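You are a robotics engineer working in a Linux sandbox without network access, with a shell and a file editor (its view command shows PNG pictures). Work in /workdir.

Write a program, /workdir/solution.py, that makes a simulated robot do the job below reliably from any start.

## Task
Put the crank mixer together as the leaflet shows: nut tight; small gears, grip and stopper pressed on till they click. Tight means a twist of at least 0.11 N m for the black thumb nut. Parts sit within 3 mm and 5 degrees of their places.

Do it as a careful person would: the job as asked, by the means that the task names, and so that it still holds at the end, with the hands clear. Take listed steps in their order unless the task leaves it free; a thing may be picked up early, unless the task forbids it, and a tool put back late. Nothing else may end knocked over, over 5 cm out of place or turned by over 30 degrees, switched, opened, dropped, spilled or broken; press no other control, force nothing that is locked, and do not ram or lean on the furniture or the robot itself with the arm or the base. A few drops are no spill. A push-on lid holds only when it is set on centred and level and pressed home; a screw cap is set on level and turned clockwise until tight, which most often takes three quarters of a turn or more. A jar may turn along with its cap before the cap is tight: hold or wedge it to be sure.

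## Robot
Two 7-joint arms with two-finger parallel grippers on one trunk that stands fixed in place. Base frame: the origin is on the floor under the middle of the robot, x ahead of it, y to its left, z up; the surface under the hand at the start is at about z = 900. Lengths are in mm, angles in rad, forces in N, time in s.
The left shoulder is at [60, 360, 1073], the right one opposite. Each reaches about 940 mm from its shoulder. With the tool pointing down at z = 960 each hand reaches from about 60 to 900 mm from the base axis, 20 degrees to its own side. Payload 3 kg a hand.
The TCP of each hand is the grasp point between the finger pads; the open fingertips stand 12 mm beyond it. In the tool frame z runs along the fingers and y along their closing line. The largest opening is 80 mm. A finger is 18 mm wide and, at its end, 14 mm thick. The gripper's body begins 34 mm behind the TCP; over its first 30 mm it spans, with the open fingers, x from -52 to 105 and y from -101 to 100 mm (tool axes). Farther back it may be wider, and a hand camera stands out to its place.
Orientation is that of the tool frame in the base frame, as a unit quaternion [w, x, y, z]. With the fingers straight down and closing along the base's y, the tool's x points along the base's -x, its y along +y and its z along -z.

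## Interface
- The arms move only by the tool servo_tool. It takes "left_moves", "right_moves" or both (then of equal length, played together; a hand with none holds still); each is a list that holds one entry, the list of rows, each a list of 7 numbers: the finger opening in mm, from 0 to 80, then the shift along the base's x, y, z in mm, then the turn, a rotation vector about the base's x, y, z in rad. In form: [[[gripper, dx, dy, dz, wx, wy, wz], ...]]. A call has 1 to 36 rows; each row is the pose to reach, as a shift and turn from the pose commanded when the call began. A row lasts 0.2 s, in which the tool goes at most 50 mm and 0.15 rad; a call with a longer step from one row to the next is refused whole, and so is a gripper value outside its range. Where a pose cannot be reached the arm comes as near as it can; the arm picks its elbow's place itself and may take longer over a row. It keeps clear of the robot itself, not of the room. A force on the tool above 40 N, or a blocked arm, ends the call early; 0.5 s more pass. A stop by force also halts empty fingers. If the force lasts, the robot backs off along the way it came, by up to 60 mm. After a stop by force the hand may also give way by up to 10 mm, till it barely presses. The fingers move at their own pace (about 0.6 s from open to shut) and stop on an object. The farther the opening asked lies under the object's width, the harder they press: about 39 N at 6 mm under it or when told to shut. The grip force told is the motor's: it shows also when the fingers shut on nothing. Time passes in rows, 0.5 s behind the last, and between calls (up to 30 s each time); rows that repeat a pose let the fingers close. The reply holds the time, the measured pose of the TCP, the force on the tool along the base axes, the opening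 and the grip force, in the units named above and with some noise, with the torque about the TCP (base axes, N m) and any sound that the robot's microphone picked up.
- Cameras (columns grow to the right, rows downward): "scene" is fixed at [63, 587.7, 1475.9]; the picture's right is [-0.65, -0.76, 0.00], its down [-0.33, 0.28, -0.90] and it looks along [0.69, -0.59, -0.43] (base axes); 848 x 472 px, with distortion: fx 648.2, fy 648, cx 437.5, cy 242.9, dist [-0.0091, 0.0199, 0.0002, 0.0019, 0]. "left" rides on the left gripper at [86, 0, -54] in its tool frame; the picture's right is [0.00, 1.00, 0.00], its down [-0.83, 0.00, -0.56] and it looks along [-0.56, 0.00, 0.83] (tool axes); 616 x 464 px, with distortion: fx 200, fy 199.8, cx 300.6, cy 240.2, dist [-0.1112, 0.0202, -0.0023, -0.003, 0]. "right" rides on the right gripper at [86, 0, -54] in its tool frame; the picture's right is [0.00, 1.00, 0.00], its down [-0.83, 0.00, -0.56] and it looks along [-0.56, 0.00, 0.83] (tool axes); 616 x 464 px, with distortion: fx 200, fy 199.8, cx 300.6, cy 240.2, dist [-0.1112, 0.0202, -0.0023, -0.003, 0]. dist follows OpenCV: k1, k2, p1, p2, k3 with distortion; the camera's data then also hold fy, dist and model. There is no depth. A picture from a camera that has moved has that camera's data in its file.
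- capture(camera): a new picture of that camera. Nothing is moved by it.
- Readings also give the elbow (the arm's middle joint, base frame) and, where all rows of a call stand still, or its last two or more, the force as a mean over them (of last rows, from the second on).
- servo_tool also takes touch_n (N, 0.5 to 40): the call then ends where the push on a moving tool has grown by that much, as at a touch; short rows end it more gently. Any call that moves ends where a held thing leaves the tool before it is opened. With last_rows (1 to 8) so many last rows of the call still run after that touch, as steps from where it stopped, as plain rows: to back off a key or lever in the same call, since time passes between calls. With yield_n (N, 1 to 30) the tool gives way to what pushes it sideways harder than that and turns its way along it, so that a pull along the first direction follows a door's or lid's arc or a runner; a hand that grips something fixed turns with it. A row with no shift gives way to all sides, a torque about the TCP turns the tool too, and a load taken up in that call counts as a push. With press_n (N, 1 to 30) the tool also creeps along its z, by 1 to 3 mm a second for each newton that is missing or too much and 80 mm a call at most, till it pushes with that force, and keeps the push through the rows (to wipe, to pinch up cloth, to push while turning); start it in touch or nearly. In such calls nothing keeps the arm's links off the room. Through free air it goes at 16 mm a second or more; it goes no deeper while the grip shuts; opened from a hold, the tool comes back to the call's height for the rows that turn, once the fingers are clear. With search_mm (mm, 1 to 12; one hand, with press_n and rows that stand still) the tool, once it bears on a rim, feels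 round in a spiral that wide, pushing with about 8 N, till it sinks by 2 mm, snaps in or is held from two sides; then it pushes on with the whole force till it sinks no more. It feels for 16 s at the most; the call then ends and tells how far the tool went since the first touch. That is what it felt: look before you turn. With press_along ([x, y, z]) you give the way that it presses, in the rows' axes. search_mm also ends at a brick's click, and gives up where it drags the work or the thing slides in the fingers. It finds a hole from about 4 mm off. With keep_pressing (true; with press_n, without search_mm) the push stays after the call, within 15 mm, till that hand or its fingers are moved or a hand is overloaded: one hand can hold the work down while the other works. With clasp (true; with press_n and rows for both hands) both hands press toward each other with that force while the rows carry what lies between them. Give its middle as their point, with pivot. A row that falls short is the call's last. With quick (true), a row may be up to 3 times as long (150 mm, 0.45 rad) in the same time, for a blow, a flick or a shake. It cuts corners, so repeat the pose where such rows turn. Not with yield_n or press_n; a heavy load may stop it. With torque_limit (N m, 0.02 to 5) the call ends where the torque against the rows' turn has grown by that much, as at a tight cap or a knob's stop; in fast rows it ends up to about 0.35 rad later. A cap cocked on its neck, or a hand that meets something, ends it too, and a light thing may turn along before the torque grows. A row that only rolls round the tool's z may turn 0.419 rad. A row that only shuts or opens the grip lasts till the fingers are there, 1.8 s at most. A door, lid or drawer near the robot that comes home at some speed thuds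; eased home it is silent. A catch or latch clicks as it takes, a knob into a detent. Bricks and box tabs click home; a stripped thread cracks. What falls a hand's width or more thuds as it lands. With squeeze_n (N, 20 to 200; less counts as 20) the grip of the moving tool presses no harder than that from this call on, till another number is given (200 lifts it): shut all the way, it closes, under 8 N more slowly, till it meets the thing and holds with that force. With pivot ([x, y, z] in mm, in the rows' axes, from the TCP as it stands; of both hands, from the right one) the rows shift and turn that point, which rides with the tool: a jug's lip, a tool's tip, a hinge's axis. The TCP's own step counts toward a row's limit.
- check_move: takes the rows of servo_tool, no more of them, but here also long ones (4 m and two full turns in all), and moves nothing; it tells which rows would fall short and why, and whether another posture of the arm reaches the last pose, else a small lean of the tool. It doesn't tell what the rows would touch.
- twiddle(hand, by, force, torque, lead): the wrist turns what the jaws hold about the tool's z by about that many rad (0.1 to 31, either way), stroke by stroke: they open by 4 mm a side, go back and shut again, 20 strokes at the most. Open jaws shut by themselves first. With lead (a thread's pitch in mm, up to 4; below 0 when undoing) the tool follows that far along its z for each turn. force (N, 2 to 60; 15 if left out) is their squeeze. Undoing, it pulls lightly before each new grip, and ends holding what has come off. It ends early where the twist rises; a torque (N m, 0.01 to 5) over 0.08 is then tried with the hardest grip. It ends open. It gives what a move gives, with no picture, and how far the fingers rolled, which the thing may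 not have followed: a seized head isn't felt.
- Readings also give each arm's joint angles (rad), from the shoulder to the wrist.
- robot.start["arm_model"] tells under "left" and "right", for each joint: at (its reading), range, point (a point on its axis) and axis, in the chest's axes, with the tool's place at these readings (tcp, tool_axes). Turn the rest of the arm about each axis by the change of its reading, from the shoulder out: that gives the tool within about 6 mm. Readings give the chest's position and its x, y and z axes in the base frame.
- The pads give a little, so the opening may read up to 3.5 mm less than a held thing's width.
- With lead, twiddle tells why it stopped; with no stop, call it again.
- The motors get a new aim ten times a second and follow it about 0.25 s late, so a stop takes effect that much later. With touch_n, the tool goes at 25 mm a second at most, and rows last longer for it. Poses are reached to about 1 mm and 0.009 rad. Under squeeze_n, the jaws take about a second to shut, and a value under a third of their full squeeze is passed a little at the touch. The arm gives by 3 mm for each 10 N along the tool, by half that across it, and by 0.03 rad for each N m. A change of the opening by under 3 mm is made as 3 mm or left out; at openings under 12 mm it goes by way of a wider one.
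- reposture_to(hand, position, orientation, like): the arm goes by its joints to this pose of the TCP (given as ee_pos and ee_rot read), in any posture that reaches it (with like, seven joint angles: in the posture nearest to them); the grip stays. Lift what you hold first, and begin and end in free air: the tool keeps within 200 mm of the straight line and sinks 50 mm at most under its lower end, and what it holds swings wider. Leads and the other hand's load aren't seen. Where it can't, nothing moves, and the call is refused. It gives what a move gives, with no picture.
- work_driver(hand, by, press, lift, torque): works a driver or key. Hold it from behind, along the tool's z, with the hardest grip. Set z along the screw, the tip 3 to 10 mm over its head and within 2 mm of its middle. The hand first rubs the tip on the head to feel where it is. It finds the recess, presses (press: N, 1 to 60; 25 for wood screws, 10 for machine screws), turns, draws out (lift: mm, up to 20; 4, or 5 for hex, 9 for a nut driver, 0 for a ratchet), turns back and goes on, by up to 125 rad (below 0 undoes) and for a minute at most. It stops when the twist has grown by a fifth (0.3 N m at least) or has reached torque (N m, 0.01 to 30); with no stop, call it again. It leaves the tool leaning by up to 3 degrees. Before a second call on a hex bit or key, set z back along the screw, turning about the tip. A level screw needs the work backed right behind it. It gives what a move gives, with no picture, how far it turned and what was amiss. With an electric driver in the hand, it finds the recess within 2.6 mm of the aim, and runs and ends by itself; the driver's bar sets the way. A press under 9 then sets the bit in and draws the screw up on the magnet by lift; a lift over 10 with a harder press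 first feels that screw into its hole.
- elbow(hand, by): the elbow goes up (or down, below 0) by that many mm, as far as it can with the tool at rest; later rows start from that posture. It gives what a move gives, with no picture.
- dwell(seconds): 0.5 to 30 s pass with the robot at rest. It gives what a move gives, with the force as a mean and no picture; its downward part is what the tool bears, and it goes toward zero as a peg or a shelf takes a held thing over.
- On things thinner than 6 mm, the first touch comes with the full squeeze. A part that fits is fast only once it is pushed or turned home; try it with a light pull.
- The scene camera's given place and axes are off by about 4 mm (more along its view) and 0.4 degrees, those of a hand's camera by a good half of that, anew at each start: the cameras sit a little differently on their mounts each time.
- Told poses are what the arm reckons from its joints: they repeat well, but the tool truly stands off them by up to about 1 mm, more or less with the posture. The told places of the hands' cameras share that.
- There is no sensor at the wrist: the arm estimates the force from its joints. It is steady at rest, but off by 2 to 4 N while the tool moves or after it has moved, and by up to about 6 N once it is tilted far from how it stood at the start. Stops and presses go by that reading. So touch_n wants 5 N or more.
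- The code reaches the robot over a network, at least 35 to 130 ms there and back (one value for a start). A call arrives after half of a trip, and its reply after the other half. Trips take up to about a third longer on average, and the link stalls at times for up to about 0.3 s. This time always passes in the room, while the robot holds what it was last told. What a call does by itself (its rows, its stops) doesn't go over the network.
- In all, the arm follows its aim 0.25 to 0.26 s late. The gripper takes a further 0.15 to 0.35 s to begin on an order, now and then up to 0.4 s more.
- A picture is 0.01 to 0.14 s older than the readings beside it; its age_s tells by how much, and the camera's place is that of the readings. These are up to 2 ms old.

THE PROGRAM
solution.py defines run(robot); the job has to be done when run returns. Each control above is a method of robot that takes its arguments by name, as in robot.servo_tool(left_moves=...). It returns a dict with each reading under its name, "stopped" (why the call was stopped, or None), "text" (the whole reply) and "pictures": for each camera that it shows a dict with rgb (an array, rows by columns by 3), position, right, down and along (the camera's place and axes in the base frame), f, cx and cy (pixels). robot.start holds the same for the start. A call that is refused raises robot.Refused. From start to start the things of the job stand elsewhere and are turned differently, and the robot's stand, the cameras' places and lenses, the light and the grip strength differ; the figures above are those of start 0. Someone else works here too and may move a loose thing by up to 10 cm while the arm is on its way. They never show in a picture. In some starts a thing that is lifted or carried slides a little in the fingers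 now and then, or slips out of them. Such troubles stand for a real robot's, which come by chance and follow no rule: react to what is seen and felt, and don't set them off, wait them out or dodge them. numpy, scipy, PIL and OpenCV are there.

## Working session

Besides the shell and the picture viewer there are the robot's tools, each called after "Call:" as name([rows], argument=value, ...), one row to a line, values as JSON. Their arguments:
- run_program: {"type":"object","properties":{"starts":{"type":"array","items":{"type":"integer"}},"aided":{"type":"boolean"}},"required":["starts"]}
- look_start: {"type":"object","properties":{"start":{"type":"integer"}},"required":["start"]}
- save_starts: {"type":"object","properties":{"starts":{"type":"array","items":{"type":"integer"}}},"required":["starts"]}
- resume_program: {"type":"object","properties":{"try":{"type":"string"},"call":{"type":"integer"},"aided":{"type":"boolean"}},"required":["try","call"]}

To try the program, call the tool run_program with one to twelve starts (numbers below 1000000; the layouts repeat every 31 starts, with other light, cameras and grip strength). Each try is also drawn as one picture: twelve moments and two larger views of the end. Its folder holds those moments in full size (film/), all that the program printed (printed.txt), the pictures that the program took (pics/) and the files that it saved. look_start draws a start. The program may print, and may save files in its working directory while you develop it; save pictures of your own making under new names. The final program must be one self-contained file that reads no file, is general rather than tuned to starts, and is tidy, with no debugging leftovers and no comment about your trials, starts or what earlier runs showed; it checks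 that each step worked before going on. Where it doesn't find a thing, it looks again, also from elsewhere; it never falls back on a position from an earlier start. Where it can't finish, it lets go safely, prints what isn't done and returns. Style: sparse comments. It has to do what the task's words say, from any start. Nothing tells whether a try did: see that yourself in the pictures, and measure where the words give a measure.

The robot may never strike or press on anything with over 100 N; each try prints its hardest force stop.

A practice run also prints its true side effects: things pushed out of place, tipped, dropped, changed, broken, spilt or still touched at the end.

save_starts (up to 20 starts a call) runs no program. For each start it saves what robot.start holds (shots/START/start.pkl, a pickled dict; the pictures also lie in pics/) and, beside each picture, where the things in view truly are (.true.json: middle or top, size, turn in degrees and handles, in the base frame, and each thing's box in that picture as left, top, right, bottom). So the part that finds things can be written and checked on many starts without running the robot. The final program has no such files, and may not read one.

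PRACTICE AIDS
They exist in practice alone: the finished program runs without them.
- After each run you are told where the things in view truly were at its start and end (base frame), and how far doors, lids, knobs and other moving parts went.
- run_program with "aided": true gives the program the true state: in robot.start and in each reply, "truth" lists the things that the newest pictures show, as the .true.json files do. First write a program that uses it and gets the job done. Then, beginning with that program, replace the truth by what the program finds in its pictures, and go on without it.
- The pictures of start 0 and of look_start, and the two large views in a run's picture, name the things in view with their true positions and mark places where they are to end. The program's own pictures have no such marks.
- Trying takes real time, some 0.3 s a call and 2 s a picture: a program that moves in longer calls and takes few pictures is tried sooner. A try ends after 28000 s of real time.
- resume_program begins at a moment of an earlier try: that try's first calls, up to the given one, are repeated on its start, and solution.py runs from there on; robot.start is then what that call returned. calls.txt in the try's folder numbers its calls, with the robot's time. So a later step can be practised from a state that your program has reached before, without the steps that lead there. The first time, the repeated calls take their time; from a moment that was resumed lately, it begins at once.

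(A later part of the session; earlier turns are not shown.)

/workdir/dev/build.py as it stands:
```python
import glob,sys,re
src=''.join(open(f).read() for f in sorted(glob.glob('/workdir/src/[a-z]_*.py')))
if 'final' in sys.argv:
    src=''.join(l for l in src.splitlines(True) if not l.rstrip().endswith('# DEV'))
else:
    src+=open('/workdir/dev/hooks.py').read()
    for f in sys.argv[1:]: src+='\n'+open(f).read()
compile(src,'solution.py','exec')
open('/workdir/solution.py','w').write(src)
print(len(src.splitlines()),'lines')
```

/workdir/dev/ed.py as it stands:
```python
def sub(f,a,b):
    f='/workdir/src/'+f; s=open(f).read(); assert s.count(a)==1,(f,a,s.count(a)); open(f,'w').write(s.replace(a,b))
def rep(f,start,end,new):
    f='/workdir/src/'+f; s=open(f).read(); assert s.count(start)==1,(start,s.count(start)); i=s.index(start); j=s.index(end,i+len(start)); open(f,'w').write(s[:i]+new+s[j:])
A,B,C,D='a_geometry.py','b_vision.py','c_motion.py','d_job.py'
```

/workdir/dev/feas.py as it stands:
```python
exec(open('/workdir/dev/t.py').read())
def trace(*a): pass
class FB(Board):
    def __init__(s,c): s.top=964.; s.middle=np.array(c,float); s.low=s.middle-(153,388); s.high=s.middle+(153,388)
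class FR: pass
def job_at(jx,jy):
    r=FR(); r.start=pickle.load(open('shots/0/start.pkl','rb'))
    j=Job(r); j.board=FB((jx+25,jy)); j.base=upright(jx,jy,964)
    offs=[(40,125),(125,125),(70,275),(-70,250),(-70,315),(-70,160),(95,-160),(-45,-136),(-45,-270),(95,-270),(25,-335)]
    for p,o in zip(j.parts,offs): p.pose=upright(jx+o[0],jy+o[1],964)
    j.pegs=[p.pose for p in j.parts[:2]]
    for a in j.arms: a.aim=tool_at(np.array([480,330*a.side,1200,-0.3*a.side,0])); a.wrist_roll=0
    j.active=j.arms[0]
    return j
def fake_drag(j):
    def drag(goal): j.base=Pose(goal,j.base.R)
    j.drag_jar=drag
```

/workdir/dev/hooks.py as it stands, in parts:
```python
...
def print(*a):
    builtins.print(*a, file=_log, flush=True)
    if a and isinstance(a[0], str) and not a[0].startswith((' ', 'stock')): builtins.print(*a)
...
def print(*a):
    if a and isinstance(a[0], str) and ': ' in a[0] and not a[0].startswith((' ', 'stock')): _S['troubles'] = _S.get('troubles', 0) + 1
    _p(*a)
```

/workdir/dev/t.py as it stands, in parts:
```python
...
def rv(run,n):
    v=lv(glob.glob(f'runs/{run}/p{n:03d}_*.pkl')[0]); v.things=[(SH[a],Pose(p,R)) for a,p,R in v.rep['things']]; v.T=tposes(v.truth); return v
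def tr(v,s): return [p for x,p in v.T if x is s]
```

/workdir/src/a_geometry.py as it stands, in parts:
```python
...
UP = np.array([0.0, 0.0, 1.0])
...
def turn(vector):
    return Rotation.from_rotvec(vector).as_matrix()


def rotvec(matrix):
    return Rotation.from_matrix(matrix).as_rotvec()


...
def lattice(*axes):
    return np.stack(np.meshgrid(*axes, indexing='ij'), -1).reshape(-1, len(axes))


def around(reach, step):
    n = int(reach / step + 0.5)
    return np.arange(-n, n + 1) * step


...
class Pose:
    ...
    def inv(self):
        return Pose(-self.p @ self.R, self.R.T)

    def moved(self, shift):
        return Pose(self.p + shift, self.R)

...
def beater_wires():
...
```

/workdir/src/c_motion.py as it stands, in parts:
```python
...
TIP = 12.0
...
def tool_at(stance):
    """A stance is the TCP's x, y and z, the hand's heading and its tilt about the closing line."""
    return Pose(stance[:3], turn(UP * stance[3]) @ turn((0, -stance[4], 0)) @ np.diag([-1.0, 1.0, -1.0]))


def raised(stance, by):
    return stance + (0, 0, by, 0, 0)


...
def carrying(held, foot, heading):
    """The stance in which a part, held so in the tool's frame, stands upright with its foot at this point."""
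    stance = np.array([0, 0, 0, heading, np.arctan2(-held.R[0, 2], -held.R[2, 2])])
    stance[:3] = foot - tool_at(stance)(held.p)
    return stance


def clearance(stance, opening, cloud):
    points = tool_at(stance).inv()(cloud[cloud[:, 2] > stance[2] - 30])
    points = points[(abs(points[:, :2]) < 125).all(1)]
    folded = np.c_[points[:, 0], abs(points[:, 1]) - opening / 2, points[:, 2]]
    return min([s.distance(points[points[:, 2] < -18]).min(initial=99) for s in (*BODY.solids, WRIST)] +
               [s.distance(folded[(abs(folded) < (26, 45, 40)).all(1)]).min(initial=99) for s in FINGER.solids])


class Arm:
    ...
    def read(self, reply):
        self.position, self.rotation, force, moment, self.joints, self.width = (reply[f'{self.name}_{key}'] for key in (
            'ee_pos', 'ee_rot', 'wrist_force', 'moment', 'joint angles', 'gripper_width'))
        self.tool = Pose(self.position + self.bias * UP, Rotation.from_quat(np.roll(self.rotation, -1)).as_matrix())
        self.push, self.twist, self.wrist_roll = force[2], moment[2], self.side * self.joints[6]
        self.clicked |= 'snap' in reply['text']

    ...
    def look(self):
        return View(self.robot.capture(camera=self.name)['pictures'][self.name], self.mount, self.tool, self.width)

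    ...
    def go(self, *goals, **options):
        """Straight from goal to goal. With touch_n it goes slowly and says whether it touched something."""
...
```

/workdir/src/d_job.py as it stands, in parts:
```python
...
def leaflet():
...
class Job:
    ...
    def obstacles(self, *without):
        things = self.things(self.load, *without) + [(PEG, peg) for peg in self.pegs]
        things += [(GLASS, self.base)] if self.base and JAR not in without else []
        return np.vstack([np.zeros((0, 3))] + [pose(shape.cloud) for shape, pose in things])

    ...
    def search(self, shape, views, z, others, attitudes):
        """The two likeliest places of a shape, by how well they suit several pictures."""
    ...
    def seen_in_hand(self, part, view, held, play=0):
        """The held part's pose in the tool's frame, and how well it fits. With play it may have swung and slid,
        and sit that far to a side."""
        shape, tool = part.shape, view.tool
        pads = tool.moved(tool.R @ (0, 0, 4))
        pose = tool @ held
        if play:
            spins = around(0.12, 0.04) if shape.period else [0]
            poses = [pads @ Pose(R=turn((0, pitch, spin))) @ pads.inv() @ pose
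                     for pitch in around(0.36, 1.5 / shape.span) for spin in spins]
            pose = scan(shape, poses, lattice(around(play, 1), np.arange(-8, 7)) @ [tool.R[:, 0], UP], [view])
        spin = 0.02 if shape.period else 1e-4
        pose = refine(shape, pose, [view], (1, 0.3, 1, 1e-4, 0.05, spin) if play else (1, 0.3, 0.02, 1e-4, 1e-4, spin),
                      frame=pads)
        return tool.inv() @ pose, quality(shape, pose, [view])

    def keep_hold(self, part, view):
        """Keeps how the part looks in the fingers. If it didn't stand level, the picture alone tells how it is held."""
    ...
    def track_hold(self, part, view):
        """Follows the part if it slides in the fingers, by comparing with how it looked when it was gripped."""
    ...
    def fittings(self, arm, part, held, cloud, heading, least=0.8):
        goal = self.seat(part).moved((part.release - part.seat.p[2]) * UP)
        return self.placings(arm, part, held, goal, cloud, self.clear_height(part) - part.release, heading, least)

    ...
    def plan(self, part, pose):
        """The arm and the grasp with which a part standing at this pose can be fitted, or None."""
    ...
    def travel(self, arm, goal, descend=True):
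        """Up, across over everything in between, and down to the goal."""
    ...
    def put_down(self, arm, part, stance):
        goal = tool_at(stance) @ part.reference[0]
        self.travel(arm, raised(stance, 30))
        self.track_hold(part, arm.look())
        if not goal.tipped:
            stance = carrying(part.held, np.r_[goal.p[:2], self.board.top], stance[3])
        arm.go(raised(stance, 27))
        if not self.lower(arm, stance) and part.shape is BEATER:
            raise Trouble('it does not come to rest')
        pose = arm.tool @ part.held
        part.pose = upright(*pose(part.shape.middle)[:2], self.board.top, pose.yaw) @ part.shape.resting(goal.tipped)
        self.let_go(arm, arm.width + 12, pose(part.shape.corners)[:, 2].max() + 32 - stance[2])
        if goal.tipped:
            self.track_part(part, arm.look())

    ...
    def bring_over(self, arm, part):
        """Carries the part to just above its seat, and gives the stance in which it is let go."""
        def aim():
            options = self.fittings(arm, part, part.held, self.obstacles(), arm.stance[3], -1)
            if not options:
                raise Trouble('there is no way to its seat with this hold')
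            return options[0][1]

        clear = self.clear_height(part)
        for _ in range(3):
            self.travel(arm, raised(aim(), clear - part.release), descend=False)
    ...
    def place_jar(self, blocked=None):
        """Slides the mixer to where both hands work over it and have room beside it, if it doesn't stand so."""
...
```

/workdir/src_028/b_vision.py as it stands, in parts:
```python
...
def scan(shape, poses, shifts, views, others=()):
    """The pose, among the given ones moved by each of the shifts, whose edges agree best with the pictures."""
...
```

View /workdir/pics/m.png

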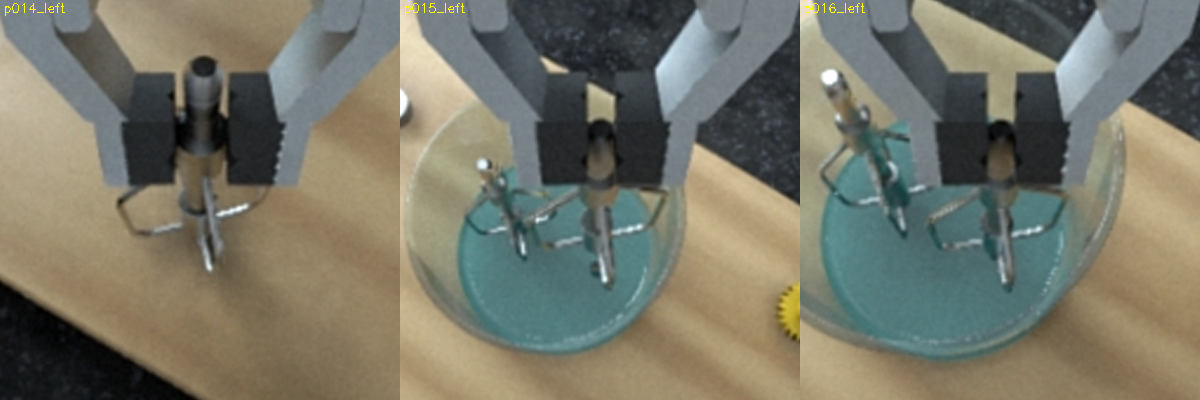

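```bash
cd /workdir; python3 - <<'E'
exec(open('dev/ed.py').read())
rep(D,'''            spins = around(0.12, 0.04) if shape.period else [0]
''','''        spin = 0.02''','''            spins = around(0.12, 0.04) if shape.period else [0]
            drops = np.arange(0, 8 if part.pose.tipped else shape.height - part.grip + TIP - 2, 7)
            poses = [pads @ Pose(R=turn((0, pitch, spin))) @ pads.inv() @ pose.moved(-drop * UP)
                     for pitch in around(0.36, 1.5 / shape.span) for spin in spins for drop in drops]
            pose = scan(shape, poses, lattice(around(play, 1), around(3, 1)) @ [tool.R[:, 0], UP], [view])
''')
E
cat > /tmp/h2.py <<'E'
exec(open('dev/t.py').read())
def note_hold(part, view, fit, a, b, steady, slid, has):
    true=[p for p in tr(view,part.shape)]
    est=view.tool@part.held
    e=min((est.p-p.p for p in true),key=norm) if true else None
    d=slid@part.reference[1].inv()
    print('  ',view.name,f'w{view.rep["hand"][2]} q{fit:.2f} steady {a:.2f} loose {b:.2f} world', (view.tool.R@(slid.p-part.reference[1].p)).round(1),f'pitch {np.degrees(rotvec(d.R)[1]):.1f}','SLID'*bool(has),'err',e)
J=Job.__new__(Job)
for run,ns in [('030_start124',(14,15,16,17)),('022_start20',(14,15,16)),('028_start134',(29,30,31)),('021_start16',None),('025_start1',None),('028_start132',None)]:
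    if ns is None:
        l=[l for l in open(f'runs/{run}/log.txt') if 'SLID' in l][0]; k=int(re.search(r'#(\d+)',l).group(1)); ns=(k-1,k,k+1)
    v=rv(run,ns[0])
    if not v.rep['load']: print(run,'?'); continue
    name,p,R=v.rep['load']; part=[q for q in leaflet() if q.shape.name==name][0]; part.held=Pose(p,R); part.pose=Pose()
    if name=='small gear': part.grip=18
    print(run,name); J.keep_hold(part,v)
    for n in ns[1:]:
        t=time.time(); v=rv(run,n)
        if v.rep['load']: J.track_hold(part,v); print('      %.1f s'%(time.time()-t))
E
python3 /tmp/h2.py
```

```text
030_start124 beater
   p015_left w5.7 q0.28 steady 0.09 loose 0.29 world [ -0.9  -0.3 -26.1] pitch 0.3 SLID err [-0.05  0.92 -2.71]
      4.3 s
   p016_left w5.7 q0.28 steady -0.04 loose 0.30 world [ -0.4  -0.1 -23.9] pitch 0.3 SLID err [-0.47  0.09 -0.77]
      4.1 s
   p017_left w5.7 q0.28 steady -0.01 loose 0.27 world [ -0.6  -0.4 -24.2] pitch 0.0 SLID err [-0.2   0.13 -0.93]
      4.0 s
022_start20 beater
   p015_left w10.6 q0.37 steady 0.12 loose 0.35 world [ 0.9  1.8 -5.5] pitch -0.7 SLID err [-0.04  0.56 -0.16]
      4.3 s
   p016_left w10.6 q0.37 steady 0.09 loose 0.36 world [ 0.4  1.5 -5.3] pitch -0.3 SLID err [-0.79  0.36 -0.57]
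      4.1 s
028_start134 small gear
   p030_left w12.6 q0.29 steady 0.04 loose 0.34 world [-0.1 -0.3 -3.5] pitch -2.1 SLID err None
      0.1 s
   p031_left w12.6 q0.29 steady -0.04 loose 0.29 world [-0.1 -0.5 -3.7] pitch -3.3 SLID err None
      0.1 s
021_start16 small gear
   p030_left w12.7 q0.35 steady 0.14 loose 0.34 world [ 0.  -0.2 -3.1] pitch -0.7 SLID err [-0.    0.31  0.39]
      0.1 s
   p031_left w12.7 q0.35 steady 0.13 loose 0.36 world [ 0.3 -0.6 -3.4] pitch -0.0 SLID err [0.43 0.04 0.08]
      0.1 s
025_start1 cover
   p048_right w57.3 q0.68 steady -0.16 loose 0.64 world [ 0.   1.2 -6.6] pitch -0.8 SLID err [-0.07  1.19 -1.05]
      0.6 s
028_start132 crank
   p048_right w23.0 q0.55 steady 0.32 loose 0.54 world [-0.2  1.1 -0.8] pitch -5.1 SLID err None
      1.3 s
   p049_right w23.0 q0.55 steady 0.33 loose 0.53 world [-0.1  1.1 -0.9] pitch -5.2 SLID err None
      1.3 s
```

```bash
cd /workdir; for g in 76 75 74; do sed -i -E "s/43, 9, [0-9.]+, 10.8/43, 9, $g, 10.8/" src/d_job.py; echo grip $g; python3 - <<'E'
exec(open('/workdir/dev/feas.py').read())
for jx,jy in [(660,-60),(660,-10),(660,40),(660,90),(710,-60),(710,-10),(710,40)]:
    j=job_at(jx,jy); fake_drag(j); out=[]
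    for part in j.parts[:2]:
        j.place_jar()
        p=j.plan(part,part.pose)
        if p:
            arm,s=p; cl=j.obstacles(); f=j.fittings(arm,part,tool_at(s).inv()@part.pose,cl,s[3])[0][1]
            out.append(f'{arm.name[0]}{s[3]:.1f}/{s[4]:.2f} room {clearance(s,part.opening,cl):.1f} fit h{f[3]:.1f} room {clearance(f,part.gripped+10,cl):.1f} closed {clearance(s,12.5,part.pose(np.vstack([w.edges[:,:3] for w in beater_wires()]))):.1f} |')
            j.active=p[0]
        else: out.append('NONE')
        part.fitted=part.done=True
    print((jx,jy),*out)
E
done
```

```text
grip 76
(660, -60) l-1.6/0.15 room 7.4 fit h-1.6 room 7.4 closed 1.8 | l-1.6/0.30 room 7.0 fit h-1.6 room 4.3 closed 1.7 |
(660, -10) l-1.6/0.00 room 7.4 fit h-1.6 room 5.5 closed 1.5 | l-1.6/0.00 room 7.4 fit h-1.6 room 5.5 closed 1.5 |
(660, 40) l-1.6/0.00 room 7.4 fit h-1.6 room 5.5 closed 1.5 | l-1.6/0.00 room 7.4 fit h-1.6 room 5.5 closed 1.5 |
(660, 90) l-1.6/0.00 room 7.4 fit h-1.6 room 5.5 closed 1.5 | l-1.6/0.00 room 7.4 fit h-1.6 room 5.5 closed 1.5 |
(710, -60) l-1.6/0.00 room 7.4 fit h-1.6 room 5.5 closed 1.5 | l-0.3/0.30 room 6.9 fit h-1.8 room 1.3 closed 1.6 |
(710, -10) l-1.6/0.00 room 7.4 fit h-1.6 room 5.5 closed 1.5 | l0.0/0.30 room 6.7 fit h-1.6 room 4.3 closed 1.6 |
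(710, 40) l-1.6/0.00 room 7.4 fit h-1.6 room 5.5 closed 1.5 | l-2.4/-0.30 room 6.5 fit h-2.4 room 1.4 closed 2.6 |
grip 75
(660, -60) l-1.6/0.15 room 7.0 fit h-1.6 room 6.9 closed 1.4 | l-1.6/0.30 room 6.0 fit h-1.6 room 3.8 closed 1.1 |
(660, -10) l-1.6/0.00 room 7.3 fit h-1.6 room 5.2 closed 1.2 | l-1.6/0.00 room 7.3 fit h-1.6 room 5.2 closed 1.2 |
(660, 40) l-1.6/0.00 room 7.3 fit h-1.6 room 5.2 closed 1.2 | l-1.6/0.00 room 7.3 fit h-1.6 room 5.2 closed 1.2 |
(660, 90) l-1.6/0.00 room 7.3 fit h-1.6 room 5.2 closed 1.2 | l-1.6/0.00 room 7.3 fit h-1.6 room 5.2 closed 1.2 |
(710, -60) l-1.6/0.00 room 7.3 fit h-1.6 room 5.2 closed 1.2 | l0.0/0.30 room 5.9 fit h-1.6 room 3.8 closed 1.0 |
(710, -10) l-1.6/0.00 room 7.3 fit h-1.6 room 5.2 closed 1.2 | l0.0/0.30 room 5.9 fit h-1.6 room 3.8 closed 1.0 |
(710, 40) l-1.6/0.00 room 7.3 fit h-1.6 room 5.2 closed 1.2 | l-2.4/-0.30 room 6.2 fit h-2.4 room 1.1 closed 1.6 |
grip 74
(660, -60) l-1.6/0.15 room 6.0 fit h-1.6 room 6.4 closed 0.8 | l-1.6/0.30 room 6.0 fit h-1.6 room 3.3 closed 0.8 |
(660, -10) l-1.6/0.00 room 6.3 fit h-1.6 room 4.9 closed 0.8 | l-1.6/0.00 room 6.3 fit h-1.6 room 4.9 closed 0.8 |
(660, 40) l-1.6/0.00 room 6.3 fit h-1.6 room 4.9 closed 0.8 | l-1.6/0.00 room 6.3 fit h-1.6 room 4.9 closed 0.8 |
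(660, 90) l-1.6/0.00 room 6.3 fit h-1.6 room 4.9 closed 0.8 | l-1.6/0.00 room 6.3 fit h-1.6 room 4.9 closed 0.8 |
(710, -60) l-1.6/0.00 room 6.3 fit h-1.6 room 4.9 closed 0.8 | l0.0/0.30 room 5.9 fit h-1.6 room 3.3 closed 0.8 |
(710, -10) l-1.6/0.00 room 6.3 fit h-1.6 room 4.9 closed 0.8 | l0.0/0.30 room 5.9 fit h-1.6 room 3.3 closed 0.8 |
(710, 40) l-1.6/0.00 room 6.3 fit h-1.6 room 4.9 closed 0.8 | l-2.4/-0.30 room 5.2 fit h-2.4 room 0.8 closed 0.7 |
```

```bash
cd /workdir; sed -i -E "s/43, 9, [0-9.]+, 10.8/43, 9, 76, 10.8/" src/d_job.py; python3 - <<'E'
exec(open('dev/ed.py').read())
rep(D,'''        goal = tool_at(stance) @ part.reference[0]
''','''        arm.go(raised(stance, 27))''','''        def aim():
            return stance if goal.tipped else carrying(part.held, np.r_[goal.p[:2], self.board.top], stance[3])

        goal = tool_at(stance) @ part.reference[0]
        self.travel(arm, raised(aim(), 30))
        self.track_hold(part, arm.look())
        stance = aim()
''')
E
grep -n -A22 'def put_down' src/d_job.py; python3 dev/build.py
```

```text
460:    def put_down(self, arm, part, stance):
461-        def aim():
462-            return stance if goal.tipped else carrying(part.held, np.r_[goal.p[:2], self.board.top], stance[3])
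463-
464-        goal = tool_at(stance) @ part.reference[0]
465-        self.travel(arm, raised(aim(), 30))
466-        self.track_hold(part, arm.look())
467-        stance = aim()
468-        arm.go(raised(stance, 27))
469-        if not self.lower(arm, stance) and part.shape is BEATER:
470-            raise Trouble('it does not come to rest')
471-        pose = arm.tool @ part.held
472-        part.pose = upright(*pose(part.shape.middle)[:2], self.board.top, pose.yaw) @ part.shape.resting(goal.tipped)
473-        self.let_go(arm, arm.width + 12, pose(part.shape.corners)[:, 2].max() + 32 - stance[2])
474-        if goal.tipped:
475-            self.track_part(part, arm.look())
476-
477-    def lower(self, arm, stance, onto=True):
478-        """Lowers the load till it rests, feeling for the hole if it is held up; says whether it arrived."""
479-        stance = stance.copy()
480-        for force in (7, 11, 12):
481-            if force == 12:
482-                arm.press(8, search_mm=3)
1707 lines
```

Call:
run_program(starts=[136,137,138,139,140,141,142,143,144,145,146,147])

```text
start 136: the program ran to its end; ended at 557 s after 323 calls; force stops 0; side effects: none; picture: runs/031_start136/film.png
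truly, at the start (base frame, mm): mixer jar middle [710.0, -10.0, 1010.0], turned -90.0 degrees; wire beater middle [835.0, 115.0, 1013.0], turned -90.0 degrees; wire beater middle [750.0, 115.0, 1013.0], turned -90.0 degrees; geared lid middle [780.0, 265.0, 991.0], turned -90.0 degrees; large yellow gear middle [640.0, 150.0, 979.0], turned -90.0 degrees; gear cover middle [805.0, -170.0, 973.0], turned -90.0 degrees; white crank middle [665.0, -169.0, 976.0], turned -90.0 degrees; small red gear middle [640.0, 305.0, 970.0], turned -90.0 degrees; small red gear middle [640.0, 240.0, 970.0], turned -90.0 degrees; black thumb nut middle [665.0, -280.0, 972.0], turned -90.0 degrees; red crank grip middle [805.0, -280.0, 980.0], turned -90.0 degrees; teal stopper middle [735.0, -345.0, 974.0], turned -90.0 degrees; pastry board middle [735.0, -10.0, 942.0], turned -90.0 degrees
truly, at the end (base frame, mm): mixer jar middle [692.0, 0.0, 1010.0], turned -91.0 degrees; wire beater middle [692.0, 27.0, 1022.0], turned 179.0 degrees; wire beater middle [691.0, -28.0, 1023.0], turned -92.0 degrees; geared lid middle [691.0, -1.0, 1076.0], turned -91.0 degrees; large yellow gear middle [691.0, -1.0, 1076.0], turned -90.0 degrees; gear cover middle [691.0, -1.0, 1070.0], turned -91.0 degrees; white crank middle [691.0, -26.0, 1091.0], turned -90.0 degrees; small red gear middle [692.0, 27.0, 1068.0], turned -98.0 degrees; small red gear middle [691.0, -28.0, 1068.0], turned -98.0 degrees; black thumb nut middle [691.0, -1.0, 1100.0], turned -92.0 degrees; red crank grip middle [691.0, -54.0, 1103.0], turned -90.0 degrees; teal stopper middle [646.0, 0.0, 1065.0], turned -90.0 degrees; kitchen scale tare button middle [714.0, 415.0, 919.0], slid to -0.0 (shut 0.0, open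 2.0); silicone spatula middle [640.0, 670.0, 906.0], turned -90.0 degrees; kitchen scale middle [800.0, 470.0, 909.0], turned -90.0 degrees
truly, parts that move: kitchen scale tare button slides from 0 (shut) to 2 (open) mm: -0 at the start, -0 to -0 on the way, -0 at the end; dial turns from 0 (shut) to 355 (open) degrees: 0 at the start, 0 to 0 on the way, 0 at the end
crank: it has been moved
The mixer is assembled.

start 137: the program ran to its end; ended at 520 s after 316 calls; force stops 0; side effects: none; picture: runs/031_start137/film.png
truly, at the start (base frame, mm): mixer jar middle [660.0, 90.0, 1010.0], turned -90.0 degrees; wire beater middle [785.0, 215.0, 1013.0], turned -90.0 degrees; wire beater middle [700.0, 215.0, 1013.0], turned -90.0 degrees; geared lid middle [730.0, 365.0, 991.0], turned -90.0 degrees; large yellow gear middle [590.0, 250.0, 979.0], turned -90.0 degrees; gear cover middle [755.0, -70.0, 973.0], turned -90.0 degrees; white crank middle [615.0, -69.0, 976.0], turned -90.0 degrees; small red gear middle [590.0, 405.0, 970.0], turned -90.0 degrees; small red gear middle [590.0, 340.0, 970.0], turned -90.0 degrees; black thumb nut middle [615.0, -180.0, 972.0], turned -90.0 degrees; red crank grip middle [755.0, -180.0, 980.0], turned -90.0 degrees; teal stopper middle [685.0, -245.0, 974.0], turned -90.0 degrees; pastry board middle [685.0, 90.0, 942.0], turned -90.0 degrees
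truly, at the end (base frame, mm): mixer jar middle [650.0, 80.0, 1010.0], turned -91.0 degrees; wire beater middle [650.0, 107.0, 1023.0], turned -90.0 degrees; wire beater middle [649.0, 53.0, 1023.0], turned -93.0 degrees; geared lid middle [651.0, 80.0, 1076.0], turned -91.0 degrees; large yellow gear middle [650.0, 81.0, 1076.0], turned -92.0 degrees; gear cover middle [651.0, 81.0, 1070.0], turned -91.0 degrees; white crank middle [650.0, 56.0, 1091.0], turned -91.0 degrees; small red gear middle [651.0, 107.0, 1068.0], turned -96.0 degrees; small red gear middle [650.0, 53.0, 1068.0], turned -99.0 degrees; black thumb nut middle [651.0, 80.0, 1100.0], turned -92.0 degrees; red crank grip middle [650.0, 28.0, 1103.0], turned -92.0 degrees; teal stopper middle [606.0, 81.0, 1065.0], turned -90.0 degrees; kitchen scale tare button middle [664.0, 515.0, 919.0], slid to -0.0 (shut 0.0, open 2.0); pastry board middle [685.0, 90.0, 942.0], turned -90.0 degrees; kitchen scale middle [750.0, 570.0, 909.0], turned -90.0 degrees
truly, parts that move: kitchen scale tare button slides from 0 (shut) to 2 (open) mm: -0 at the start, -0 to -0 on the way, -0 at the end; dial turns from 0 (shut) to 355 (open) degrees: 0 at the start, 0 to 0 on the way, 0 at the end
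The mixer is assembled.

start 138: the program ran to its end; ended at 523 s after 317 calls; force stops 0; side effects: none; picture: runs/031_start138/film.png
truly, at the start (base frame, mm): mixer jar middle [710.0, -60.0, 1010.0], turned -90.0 degrees; wire beater middle [835.0, 65.0, 1013.0], turned -90.0 degrees; wire beater middle [750.0, 65.0, 1013.0], turned -90.0 degrees; geared lid middle [780.0, 215.0, 991.0], turned -90.0 degrees; large yellow gear middle [640.0, 100.0, 979.0], turned -90.0 degrees; gear cover middle [805.0, -220.0, 973.0], turned -90.0 degrees; white crank middle [665.0, -219.0, 976.0], turned -90.0 degrees; small red gear middle [640.0, 255.0, 970.0], turned -90.0 degrees; small red gear middle [640.0, 190.0, 970.0], turned -90.0 degrees; black thumb nut middle [665.0, -330.0, 972.0], turned -90.0 degrees; red crank grip middle [805.0, -330.0, 980.0], turned -90.0 degrees; teal stopper middle [735.0, -395.0, 974.0], turned -90.0 degrees; pastry board middle [735.0, -60.0, 942.0], turned -90.0 degrees
truly, at the end (base frame, mm): mixer jar middle [671.0, -34.0, 1010.0], turned -101.0 degrees; wire beater middle [676.0, -8.0, 1023.0], turned -12.0 degrees; geared lid middle [670.0, -35.0, 1076.0], turned -100.0 degrees; large yellow gear middle [670.0, -35.0, 1076.0], turned -100.0 degrees; gear cover middle [670.0, -36.0, 1070.0], turned -99.0 degrees; white crank middle [667.0, -59.0, 1091.0], turned -100.0 degrees; small red gear middle [675.0, -8.0, 1068.0], turned -107.0 degrees; small red gear middle [666.0, -61.0, 1068.0], turned -106.0 degrees; black thumb nut middle [670.0, -35.0, 1100.0], turned -100.0 degrees; red crank grip middle [662.0, -87.0, 1103.0], turned -90.0 degrees; teal stopper middle [626.0, -27.0, 1065.0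], turned -90.0 degrees; kitchen scale tare button middle [714.0, 365.0, 919.0], slid to -0.0 (shut 0.0, open 2.0); silicone spatula middle [640.0, 620.0, 906.0], turned -90.0 degrees; kitchen scale middle [800.0, 420.0, 909.0], turned -90.0 degrees
truly, parts that move: kitchen scale tare button slides from 0 (shut) to 2 (open) mm: -0 at the start, -0 to -0 on the way, -0 at the end; dial turns from 0 (shut) to 355 (open) degrees: 0 at the start, 0 to 0 on the way, 0 at the end
The mixer is assembled.

start 139: the program ran to its end; ended at 514 s after 309 calls; force stops 0; side effects: none; picture: runs/031_start139/film.png
truly, at the start (base frame, mm): mixer jar middle [660.0, 40.0, 1010.0], turned -90.0 degrees; wire beater middle [785.0, 165.0, 1013.0], turned -90.0 degrees; wire beater middle [700.0, 165.0, 1013.0], turned -90.0 degrees; geared lid middle [730.0, 315.0, 991.0], turned -90.0 degrees; large yellow gear middle [590.0, 200.0, 979.0], turned -90.0 degrees; gear cover middle [755.0, -120.0, 973.0], turned -90.0 degrees; white crank middle [615.0, -119.0, 976.0], turned -90.0 degrees; small red gear middle [590.0, 355.0, 970.0], turned -90.0 degrees; small red gear middle [590.0, 290.0, 970.0], turned -90.0 degrees; black thumb nut middle [615.0, -230.0, 972.0], turned -90.0 degrees; red crank grip middle [755.0, -230.0, 980.0], turned -90.0 degrees; teal stopper middle [685.0, -295.0, 974.0], turned -90.0 degrees; pastry board middle [685.0, 40.0, 942.0], turned -90.0 degrees
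truly, at the end (base frame, mm): mixer jar middle [661.0, 39.0, 1010.0], turned -91.0 degrees; wire beater middle [661.0, 66.0, 1022.0], turned -92.0 degrees; wire beater middle [660.0, 12.0, 1023.0], turned -92.0 degrees; geared lid middle [660.0, 39.0, 1076.0], turned -92.0 degrees; large yellow gear middle [660.0, 39.0, 1076.0], turned -93.0 degrees; gear cover middle [660.0, 39.0, 1070.0], turned -91.0 degrees; white crank middle [659.0, 15.0, 1091.0], turned -91.0 degrees; small red gear middle [661.0, 66.0, 1068.0], turned -93.0 degrees; small red gear middle [659.0, 12.0, 1068.0], turned -84.0 degrees; black thumb nut middle [660.0, 39.0, 1100.0], turned -92.0 degrees; red crank grip middle [658.0, -13.0, 1103.0], turned -91.0 degrees; teal stopper middle [615.0, 41.0, 1065.0], turned -90.0 degrees; kitchen scale tare button middle [664.0, 465.0, 919.0], slid to -0.0 (shut 0.0, open 2.0); kitchen scale middle [750.0, 520.0, 909.0], turned -90.0 degrees; silicone spatula middle [590.0, 720.0, 906.0], turned -90.0 degrees
truly, parts that move: kitchen scale tare button slides from 0 (shut) to 2 (open) mm: -0 at the start, -0 to -0 on the way, -0 at the end; dial turns from 0 (shut) to 355 (open) degrees: 0 at the start, 0 to 0 on the way, 0 at the end
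The mixer is assembled.

start 140: the program ran to its end; ended at 526 s after 322 calls; force stops 0; side effects: none; picture: runs/031_start140/film.png
truly, at the start (base frame, mm): mixer jar middle [660.0, -60.0, 1010.0], turned -90.0 degrees; wire beater middle [785.0, 65.0, 1013.0], turned -90.0 degrees; wire beater middle [700.0, 65.0, 1013.0], turned -90.0 degrees; geared lid middle [730.0, 215.0, 991.0], turned -90.0 degrees; large yellow gear middle [590.0, 100.0, 979.0], turned -90.0 degrees; gear cover middle [755.0, -220.0, 973.0], turned -90.0 degrees; white crank middle [615.0, -219.0, 976.0], turned -90.0 degrees; small red gear middle [590.0, 255.0, 970.0], turned -90.0 degrees; small red gear middle [590.0, 190.0, 970.0], turned -90.0 degrees; black thumb nut middle [615.0, -330.0, 972.0], turned -90.0 degrees; red crank grip middle [755.0, -330.0, 980.0], turned -90.0 degrees; teal stopper middle [685.0, -395.0, 974.0], turned -90.0 degrees
truly, at the end (base frame, mm): mixer jar middle [660.0, -60.0, 1010.0], turned -91.0 degrees; wire beater middle [660.0, -33.0, 1022.0], turned -90.0 degrees; geared lid middle [660.0, -60.0, 1076.0], turned -91.0 degrees; large yellow gear middle [660.0, -60.0, 1076.0], turned -90.0 degrees; gear cover middle [660.0, -60.0, 1070.0], turned -90.0 degrees; small red gear middle [660.0, -33.0, 1068.0], turned -97.0 degrees; small red gear middle [660.0, -87.0, 1068.0], turned -84.0 degrees; black thumb nut middle [660.0, -60.0, 1100.0], turned -65.0 degrees; red crank grip middle [659.0, -112.0, 1103.0], turned -92.0 degrees; teal stopper middle [615.0, -59.0, 1065.0], turned -90.0 degrees; silicone spatula middle [590.0, 620.0, 906.0], turned -90.0 degrees; kitchen scale middle [750.0, 420.0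, 909.0], turned -90.0 degrees
truly, parts that move: kitchen scale tare button slides from 0 (shut) to 2 (open) mm: -0 at the start, -0 to -0 on the way, -0 at the end; dial turns from 0 (shut) to 355 (open) degrees: 0 at the start, 0 to 0 on the way, 0 at the end
grip: it has been moved
The mixer is assembled.

start 141: the program ran to its end; ended at 588 s after 338 calls; force stops 0; side effects: none; picture: runs/031_start141/film.png
truly, at the start (base frame, mm): mixer jar middle [660.0, 90.0, 1010.0], turned -90.0 degrees; wire beater middle [785.0, 215.0, 1013.0], turned -90.0 degrees; wire beater middle [700.0, 215.0, 1013.0], turned -90.0 degrees; geared lid middle [730.0, 365.0, 991.0], turned -90.0 degrees; large yellow gear middle [590.0, 250.0, 979.0], turned -90.0 degrees; gear cover middle [755.0, -70.0, 973.0], turned -90.0 degrees; white crank middle [615.0, -69.0, 976.0], turned -90.0 degrees; small red gear middle [590.0, 405.0, 970.0], turned -90.0 degrees; small red gear middle [590.0, 340.0, 970.0], turned -90.0 degrees; black thumb nut middle [615.0, -180.0, 972.0], turned -90.0 degrees; red crank grip middle [755.0, -180.0, 980.0], turned -90.0 degrees; teal stopper middle [685.0, -245.0, 974.0], turned -90.0 degrees; pastry board middle [685.0, 90.0, 942.0], turned -90.0 degrees
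truly, at the end (base frame, mm): mixer jar middle [649.0, 82.0, 1010.0], turned -93.0 degrees; wire beater middle [650.0, 109.0, 1023.0], turned -94.0 degrees; wire beater middle [648.0, 55.0, 1022.0], turned -94.0 degrees; geared lid middle [649.0, 82.0, 1076.0], turned -93.0 degrees; large yellow gear middle [649.0, 83.0, 1076.0], turned -98.0 degrees; gear cover middle [649.0, 83.0, 1070.0], turned -93.0 degrees; white crank middle [648.0, 59.0, 1091.0], turned -93.0 degrees; small red gear middle [650.0, 109.0, 1068.0], turned -98.0 degrees; small red gear middle [648.0, 55.0, 1068.0], turned -101.0 degrees; black thumb nut middle [649.0, 82.0, 1100.0], turned -98.0 degrees; red crank grip middle [646.0, 31.0, 1103.0], turned -93.0 degrees; teal stopper middle [604.0, 85.0, 1065.0], turned -90.0 degrees; kitchen scale tare button middle [664.0, 515.0, 919.0], slid to -0.0 (shut 0.0, open 2.0); pastry board middle [685.0, 90.0, 942.0], turned -90.0 degrees; kitchen scale middle [750.0, 570.0, 909.0], turned -90.0 degrees
truly, parts that move: kitchen scale tare button slides from 0 (shut) to 2 (open) mm: -0 at the start, -0 to -0 on the way, -0 at the end; dial turns from 0 (shut) to 355 (open) degrees: 0 at the start, 0 to 0 on the way, 0 at the end
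beater: it sat askew
The mixer is assembled.

start 142: the program ran to its end; ended at 578 s after 338 calls; force stops 0; side effects: none; picture: runs/031_start142/film.png
truly, at the start (base frame, mm): mixer jar middle [660.0, 40.0, 1010.0], turned -90.0 degrees; wire beater middle [785.0, 165.0, 1013.0], turned -90.0 degrees; wire beater middle [700.0, 165.0, 1013.0], turned -90.0 degrees; geared lid middle [730.0, 315.0, 991.0], turned -90.0 degrees; large yellow gear middle [590.0, 200.0, 979.0], turned -90.0 degrees; gear cover middle [755.0, -120.0, 973.0], turned -90.0 degrees; white crank middle [615.0, -119.0, 976.0], turned -90.0 degrees; small red gear middle [590.0, 355.0, 970.0], turned -90.0 degrees; small red gear middle [590.0, 290.0, 970.0], turned -90.0 degrees; black thumb nut middle [615.0, -230.0, 972.0], turned -90.0 degrees; red crank grip middle [755.0, -230.0, 980.0], turned -90.0 degrees; teal stopper middle [685.0, -295.0, 974.0], turned -90.0 degrees; kitchen scale tare button middle [664.0, 465.0, 919.0], slid to -0.0 (shut 0.0, open 2.0); pastry board middle [685.0, 40.0, 942.0], turned -90.0 degrees
truly, at the end (base frame, mm): mixer jar middle [661.0, 39.0, 1010.0], turned -92.0 degrees; wire beater middle [661.0, 66.0, 1022.0], turned -93.0 degrees; wire beater middle [660.0, 12.0, 1023.0], turned -93.0 degrees; geared lid middle [660.0, 40.0, 1076.0], turned -92.0 degrees; large yellow gear middle [660.0, 39.0, 1076.0], turned -92.0 degrees; gear cover middle [660.0, 39.0, 1070.0], turned -91.0 degrees; white crank middle [659.0, 15.0, 1091.0], turned -91.0 degrees; small red gear middle [661.0, 66.0, 1068.0], turned -87.0 degrees; small red gear middle [659.0, 12.0, 1068.0], turned -87.0 degrees; black thumb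 nut middle [660.0, 40.0, 1100.0], turned -92.0 degrees; red crank grip middle [658.0, -13.0, 1103.0], turned -92.0 degrees; teal stopper middle [615.0, 41.0, 1065.0], turned -78.0 degrees; kitchen scale tare button middle [664.0, 465.0, 919.0], slid to -0.0 (shut 0.0, open 2.0); kitchen scale middle [750.0, 520.0, 909.0], turned -90.0 degrees; silicone spatula middle [590.0, 720.0, 906.0], turned -90.0 degrees
truly, parts that move: kitchen scale tare button slides from 0 (shut) to 2 (open) mm: -0 at the start, -0 to -0 on the way, -0 at the end; dial turns from 0 (shut) to 355 (open) degrees: 0 at the start, 0 to 0 on the way, 0 at the end
lid: it slipped out of the fingers
The mixer is assembled.

start 143: the program ran to its end; ended at 560 s after 320 calls; force stops 0; side effects: none; picture: runs/031_start143/film.png
truly, at the start (base frame, mm): mixer jar middle [660.0, 40.0, 1010.0], turned -90.0 degrees; wire beater middle [785.0, 165.0, 1013.0], turned -90.0 degrees; wire beater middle [700.0, 165.0, 1013.0], turned -90.0 degrees; geared lid middle [730.0, 315.0, 991.0], turned -90.0 degrees; large yellow gear middle [590.0, 200.0, 979.0], turned -90.0 degrees; gear cover middle [755.0, -120.0, 973.0], turned -90.0 degrees; white crank middle [615.0, -119.0, 976.0], turned -90.0 degrees; small red gear middle [590.0, 355.0, 970.0], turned -90.0 degrees; small red gear middle [590.0, 290.0, 970.0], turned -90.0 degrees; black thumb nut middle [615.0, -230.0, 972.0], turned -90.0 degrees; red crank grip middle [755.0, -230.0, 980.0], turned -90.0 degrees; teal stopper middle [685.0, -295.0, 974.0], turned -90.0 degrees; kitchen scale tare button middle [664.0, 465.0, 919.0], slid to -0.0 (shut 0.0, open 2.0); pastry board middle [685.0,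 40.0, 942.0], turned -90.0 degrees; dial middle [890.0, 350.0, 948.0], turned to 0.0 degrees (shut 0.0, open 355.0); kitchen scale middle [750.0, 520.0, 909.0], turned -90.0 degrees
truly, at the end (base frame, mm): mixer jar middle [661.0, 39.0, 1010.0], turned -94.0 degrees; wire beater middle [662.0, 66.0, 1022.0], turned -95.0 degrees; wire beater middle [659.0, 12.0, 1023.0], turned -95.0 degrees; geared lid middle [661.0, 40.0, 1076.0], turned -93.0 degrees; gear cover middle [661.0, 40.0, 1070.0], turned -92.0 degrees; white crank middle [661.0, 15.0, 1091.0], turned -92.0 degrees; black thumb nut middle [661.0, 40.0, 1100.0], turned -94.0 degrees; red crank grip middle [660.0, -14.0, 1103.0], turned -90.0 degrees; teal stopper middle [616.0, 42.0, 1065.0], turned -88.0 degrees; kitchen scale middle [750.0, 520.0, 909.0], turned -90.0 degrees; silicone spatula middle [590.0, 720.0, 906.0], turned -90.0 degrees
truly, parts that move: kitchen scale tare button slides from 0 (shut) to 2 (open) mm: -0 at the start, -0 to -0 on the way, -0 at the end; dial turns from 0 (shut) to 355 (open) degrees: 0 at the start, 0 to 0 on the way, 0 at the end
The mixer is assembled.

start 144: the program ran to its end; ended at 693 s after 378 calls; force stops 0; side effects: none; picture: runs/031_start144/film.png
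truly, at the start (base frame, mm): mixer jar middle [710.0, 40.0, 1010.0], turned -90.0 degrees; wire beater middle [835.0, 165.0, 1013.0], turned -90.0 degrees; wire beater middle [750.0, 165.0, 1013.0], turned -90.0 degrees; geared lid middle [780.0, 315.0, 991.0], turned -90.0 degrees; large yellow gear middle [640.0, 200.0, 979.0], turned -90.0 degrees; gear cover middle [805.0, -120.0, 973.0], turned -90.0 degrees; white crank middle [665.0, -119.0, 976.0], turned -90.0 degrees; small red gear middle [640.0, 355.0, 970.0], turned -90.0 degrees; small red gear middle [640.0, 290.0, 970.0], turned -90.0 degrees; black thumb nut middle [665.0, -230.0, 972.0], turned -90.0 degrees; red crank grip middle [805.0, -230.0, 980.0], turned -90.0 degrees; teal stopper middle [735.0, -295.0, 974.0], turned -90.0 degrees; pastry board middle [735.0, 40.0, 942.0], turned -90.0 degrees; kitchen scale tare button middle [714.0, 465.0, 919.0], slid to -0.0 (shut 0.0, open 2.0)
truly, at the end (base frame, mm): mixer jar middle [686.0, 42.0, 1010.0], turned -102.0 degrees; wire beater middle [692.0, 68.0, 1023.0], turned -108.0 degrees; wire beater middle [681.0, 15.0, 1022.0], turned -112.0 degrees; geared lid middle [687.0, 41.0, 1076.0], turned -102.0 degrees; gear cover middle [687.0, 41.0, 1070.0], turned -102.0 degrees; white crank middle [682.0, 18.0, 1091.0], turned -102.0 degrees; black thumb nut middle [687.0, 41.0, 1100.0], turned -95.0 degrees; red crank grip middle [677.0, -10.0, 1103.0], turned -91.0 degrees; teal stopper middle [643.0, 51.0, 1065.0], turned -94.0 degrees; kitchen scale tare button middle [714.0, 465.0, 919.0], slid to -0.0 (shut 0.0, open 2.0)
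truly, parts that move: kitchen scale tare button slides from 0 (shut) to 2 (open) mm: -0 at the start, -0 to -0 on the way, -0 at the end; dial turns from 0 (shut) to 355 (open) degrees: 0 at the start, 0 to 0 on the way, 0 at the end
cover: the mixer does not stay in place
stopper: it slipped out of the fingers
The mixer is assembled.

start 145: the program ran to its end; ended at 522 s after 308 calls; force stops 0; side effects: none; picture: runs/031_start145/film.png
truly, at the start (base frame, mm): mixer jar middle [660.0, 40.0, 1010.0], turned -90.0 degrees; wire beater middle [785.0, 165.0, 1013.0], turned -90.0 degrees; wire beater middle [700.0, 165.0, 1013.0], turned -90.0 degrees; geared lid middle [730.0, 315.0, 991.0], turned -90.0 degrees; large yellow gear middle [590.0, 200.0, 979.0], turned -90.0 degrees; gear cover middle [755.0, -120.0, 973.0], turned -90.0 degrees; white crank middle [615.0, -119.0, 976.0], turned -90.0 degrees; small red gear middle [590.0, 355.0, 970.0], turned -90.0 degrees; small red gear middle [590.0, 290.0, 970.0], turned -90.0 degrees; black thumb nut middle [615.0, -230.0, 972.0], turned -90.0 degrees; red crank grip middle [755.0, -230.0, 980.0], turned -90.0 degrees; teal stopper middle [685.0, -295.0, 974.0], turned -90.0 degrees; kitchen scale tare button middle [664.0, 465.0, 919.0], slid to -0.0 (shut 0.0, open 2.0); pastry board middle [685.0, 40.0, 942.0], turned -90.0 degrees; dial middle [890.0, 350.0, 948.0], turned to 0.0 degrees (shut 0.0, open 355.0)
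truly, at the end (base frame, mm): mixer jar middle [660.0, 39.0, 1010.0], turned -90.0 degrees; wire beater middle [660.0, 66.0, 1023.0], turned -90.0 degrees; wire beater middle [660.0, 12.0, 1022.0], turned -92.0 degrees; geared lid middle [660.0, 39.0, 1076.0], turned -91.0 degrees; large yellow gear middle [660.0, 38.0, 1076.0], turned -91.0 degrees; gear cover middle [660.0, 39.0, 1070.0], turned -90.0 degrees; white crank middle [660.0, 14.0, 1091.0], turned -91.0 degrees; small red gear middle [660.0, 66.0, 1068.0], turned -94.0 degrees; small red gear middle [660.0, 12.0, 1068.0], turned -79.0 degrees; black thumb nut middle [660.0, 39.0, 1100.0], turned -91.0 degrees; teal stopper middle [615.0, 39.0, 1065.0], turned -90.0 degrees; kitchen scale middle [750.0, 520.0, 909.0], turned -90.0 degrees; silicone spatula middle [590.0, 720.0, 906.0], turned -90.0 degrees
truly, parts that move: kitchen scale tare button slides from 0 (shut) to 2 (open) mm: -0 at the start, -0 to -0 on the way, -0 at the end; dial turns from 0 (shut) to 355 (open) degrees: 0 at the start, 0 to 0 on the way, 0 at the end
The mixer is assembled.

start 146: the program ran to its end; ended at 614 s after 344 calls; force stops 0; side effects: none; picture: runs/031_start146/film.png
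truly, at the start (base frame, mm): mixer jar middle [660.0, 40.0, 1010.0], turned -90.0 degrees; wire beater middle [785.0, 165.0, 1013.0], turned -90.0 degrees; wire beater middle [700.0, 165.0, 1013.0], turned -90.0 degrees; geared lid middle [730.0, 315.0, 991.0], turned -90.0 degrees; large yellow gear middle [590.0, 200.0, 979.0], turned -90.0 degrees; gear cover middle [755.0, -120.0, 973.0], turned -90.0 degrees; white crank middle [615.0, -119.0, 976.0], turned -90.0 degrees; small red gear middle [590.0, 355.0, 970.0], turned -90.0 degrees; small red gear middle [590.0, 290.0, 970.0], turned -90.0 degrees; black thumb nut middle [615.0, -230.0, 972.0], turned -90.0 degrees; red crank grip middle [755.0, -230.0, 980.0], turned -90.0 degrees; teal stopper middle [685.0, -295.0, 974.0], turned -90.0 degrees; pastry board middle [685.0, 40.0, 942.0], turned -90.0 degrees
truly, at the end (base frame, mm): mixer jar middle [660.0, 40.0, 1010.0], turned -90.0 degrees; wire beater middle [660.0, 67.0, 1022.0], turned -91.0 degrees; wire beater middle [660.0, 13.0, 1023.0], turned -92.0 degrees; geared lid middle [659.0, 40.0, 1076.0], turned -91.0 degrees; gear cover middle [659.0, 40.0, 1070.0], turned -90.0 degrees; white crank middle [659.0, 16.0, 1091.0], turned -90.0 degrees; black thumb nut middle [659.0, 40.0, 1100.0], turned -90.0 degrees; red crank grip middle [659.0, -12.0, 1103.0], turned -102.0 degrees; teal stopper middle [614.0, 41.0, 1065.0], turned -82.0 degrees; kitchen scale tare button middle [664.0, 465.0, 919.0], slid to -0.0 (shut 0.0, open 2.0); kitchen scale middle [750.0, 520.0, 909.0], turned -90.0 degrees; silicone spatula middle [590.0, 720.0, 906.0], turned -90.0 degrees
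truly, parts that move: kitchen scale tare button slides from 0 (shut) to 2 (open) mm: -0 at the start, -0 to -0 on the way, -0 at the end; dial turns from 0 (shut) to 355 (open) degrees: 0 at the start, 0 to 0 on the way, 0 at the end
small gear: it has been moved
grip: it slipped out of the fingers
The mixer is assembled.

start 147: the program ran to its end; ended at 627 s after 354 calls; force stops 0; side effects: none; picture: runs/031_start147/film.png
truly, at the start (base frame, mm): mixer jar middle [660.0, 40.0, 1010.0], turned -90.0 degrees; wire beater middle [785.0, 165.0, 1013.0], turned -90.0 degrees; wire beater middle [700.0, 165.0, 1013.0], turned -90.0 degrees; geared lid middle [730.0, 315.0, 991.0], turned -90.0 degrees; large yellow gear middle [590.0, 200.0, 979.0], turned -90.0 degrees; gear cover middle [755.0, -120.0, 973.0], turned -90.0 degrees; white crank middle [615.0, -119.0, 976.0], turned -90.0 degrees; small red gear middle [590.0, 355.0, 970.0], turned -90.0 degrees; small red gear middle [590.0, 290.0, 970.0], turned -90.0 degrees; black thumb nut middle [615.0, -230.0, 972.0], turned -90.0 degrees; red crank grip middle [755.0, -230.0, 980.0], turned -90.0 degrees; teal stopper middle [685.0, -295.0, 974.0], turned -90.0 degrees; pastry board middle [685.0, 40.0, 942.0], turned -90.0 degrees
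truly, at the end (base frame, mm): mixer jar middle [661.0, 40.0, 1010.0], turned -95.0 degrees; wire beater middle [663.0, 67.0, 1023.0], turned -94.0 degrees; wire beater middle [658.0, 13.0, 1023.0], turned -96.0 degrees; geared lid middle [660.0, 39.0, 1076.0], turned -95.0 degrees; large yellow gear middle [660.0, 39.0, 1076.0], turned -95.0 degrees; gear cover middle [660.0, 39.0, 1070.0], turned -94.0 degrees; white crank middle [659.0, 14.0, 1091.0], turned -94.0 degrees; small red gear middle [663.0, 67.0, 1068.0], turned -106.0 degrees; small red gear middle [658.0, 13.0, 1068.0], turned -88.0 degrees; black thumb nut middle [660.0, 39.0, 1100.0], turned -94.0 degrees; red crank grip middle [657.0, -14.0, 1103.0], turned -91.0 degrees; teal stopper middle [615.0, 43.0, 1065.0], turned -90.0 degrees; kitchen scale tare button middle [664.0, 465.0, 919.0], slid to -0.0 (shut 0.0, open 2.0); kitchen scale middle [750.0, 520.0, 909.0], turned -90.0 degrees; silicone spatula middle [590.0, 720.0, 906.0], turned -90.0 degrees
truly, parts that move: kitchen scale tare button slides from 0 (shut) to 2 (open) mm: -0 at the start, -0 to -0 on the way, -0 at the end; dial turns from 0 (shut) to 355 (open) degrees: 0 at the start, 0 to 0 on the way, 0 at the end
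lid: it slipped out of the fingers
lid: it slipped out of the fingers
grip: it has been moved
The mixer is assembled.
```

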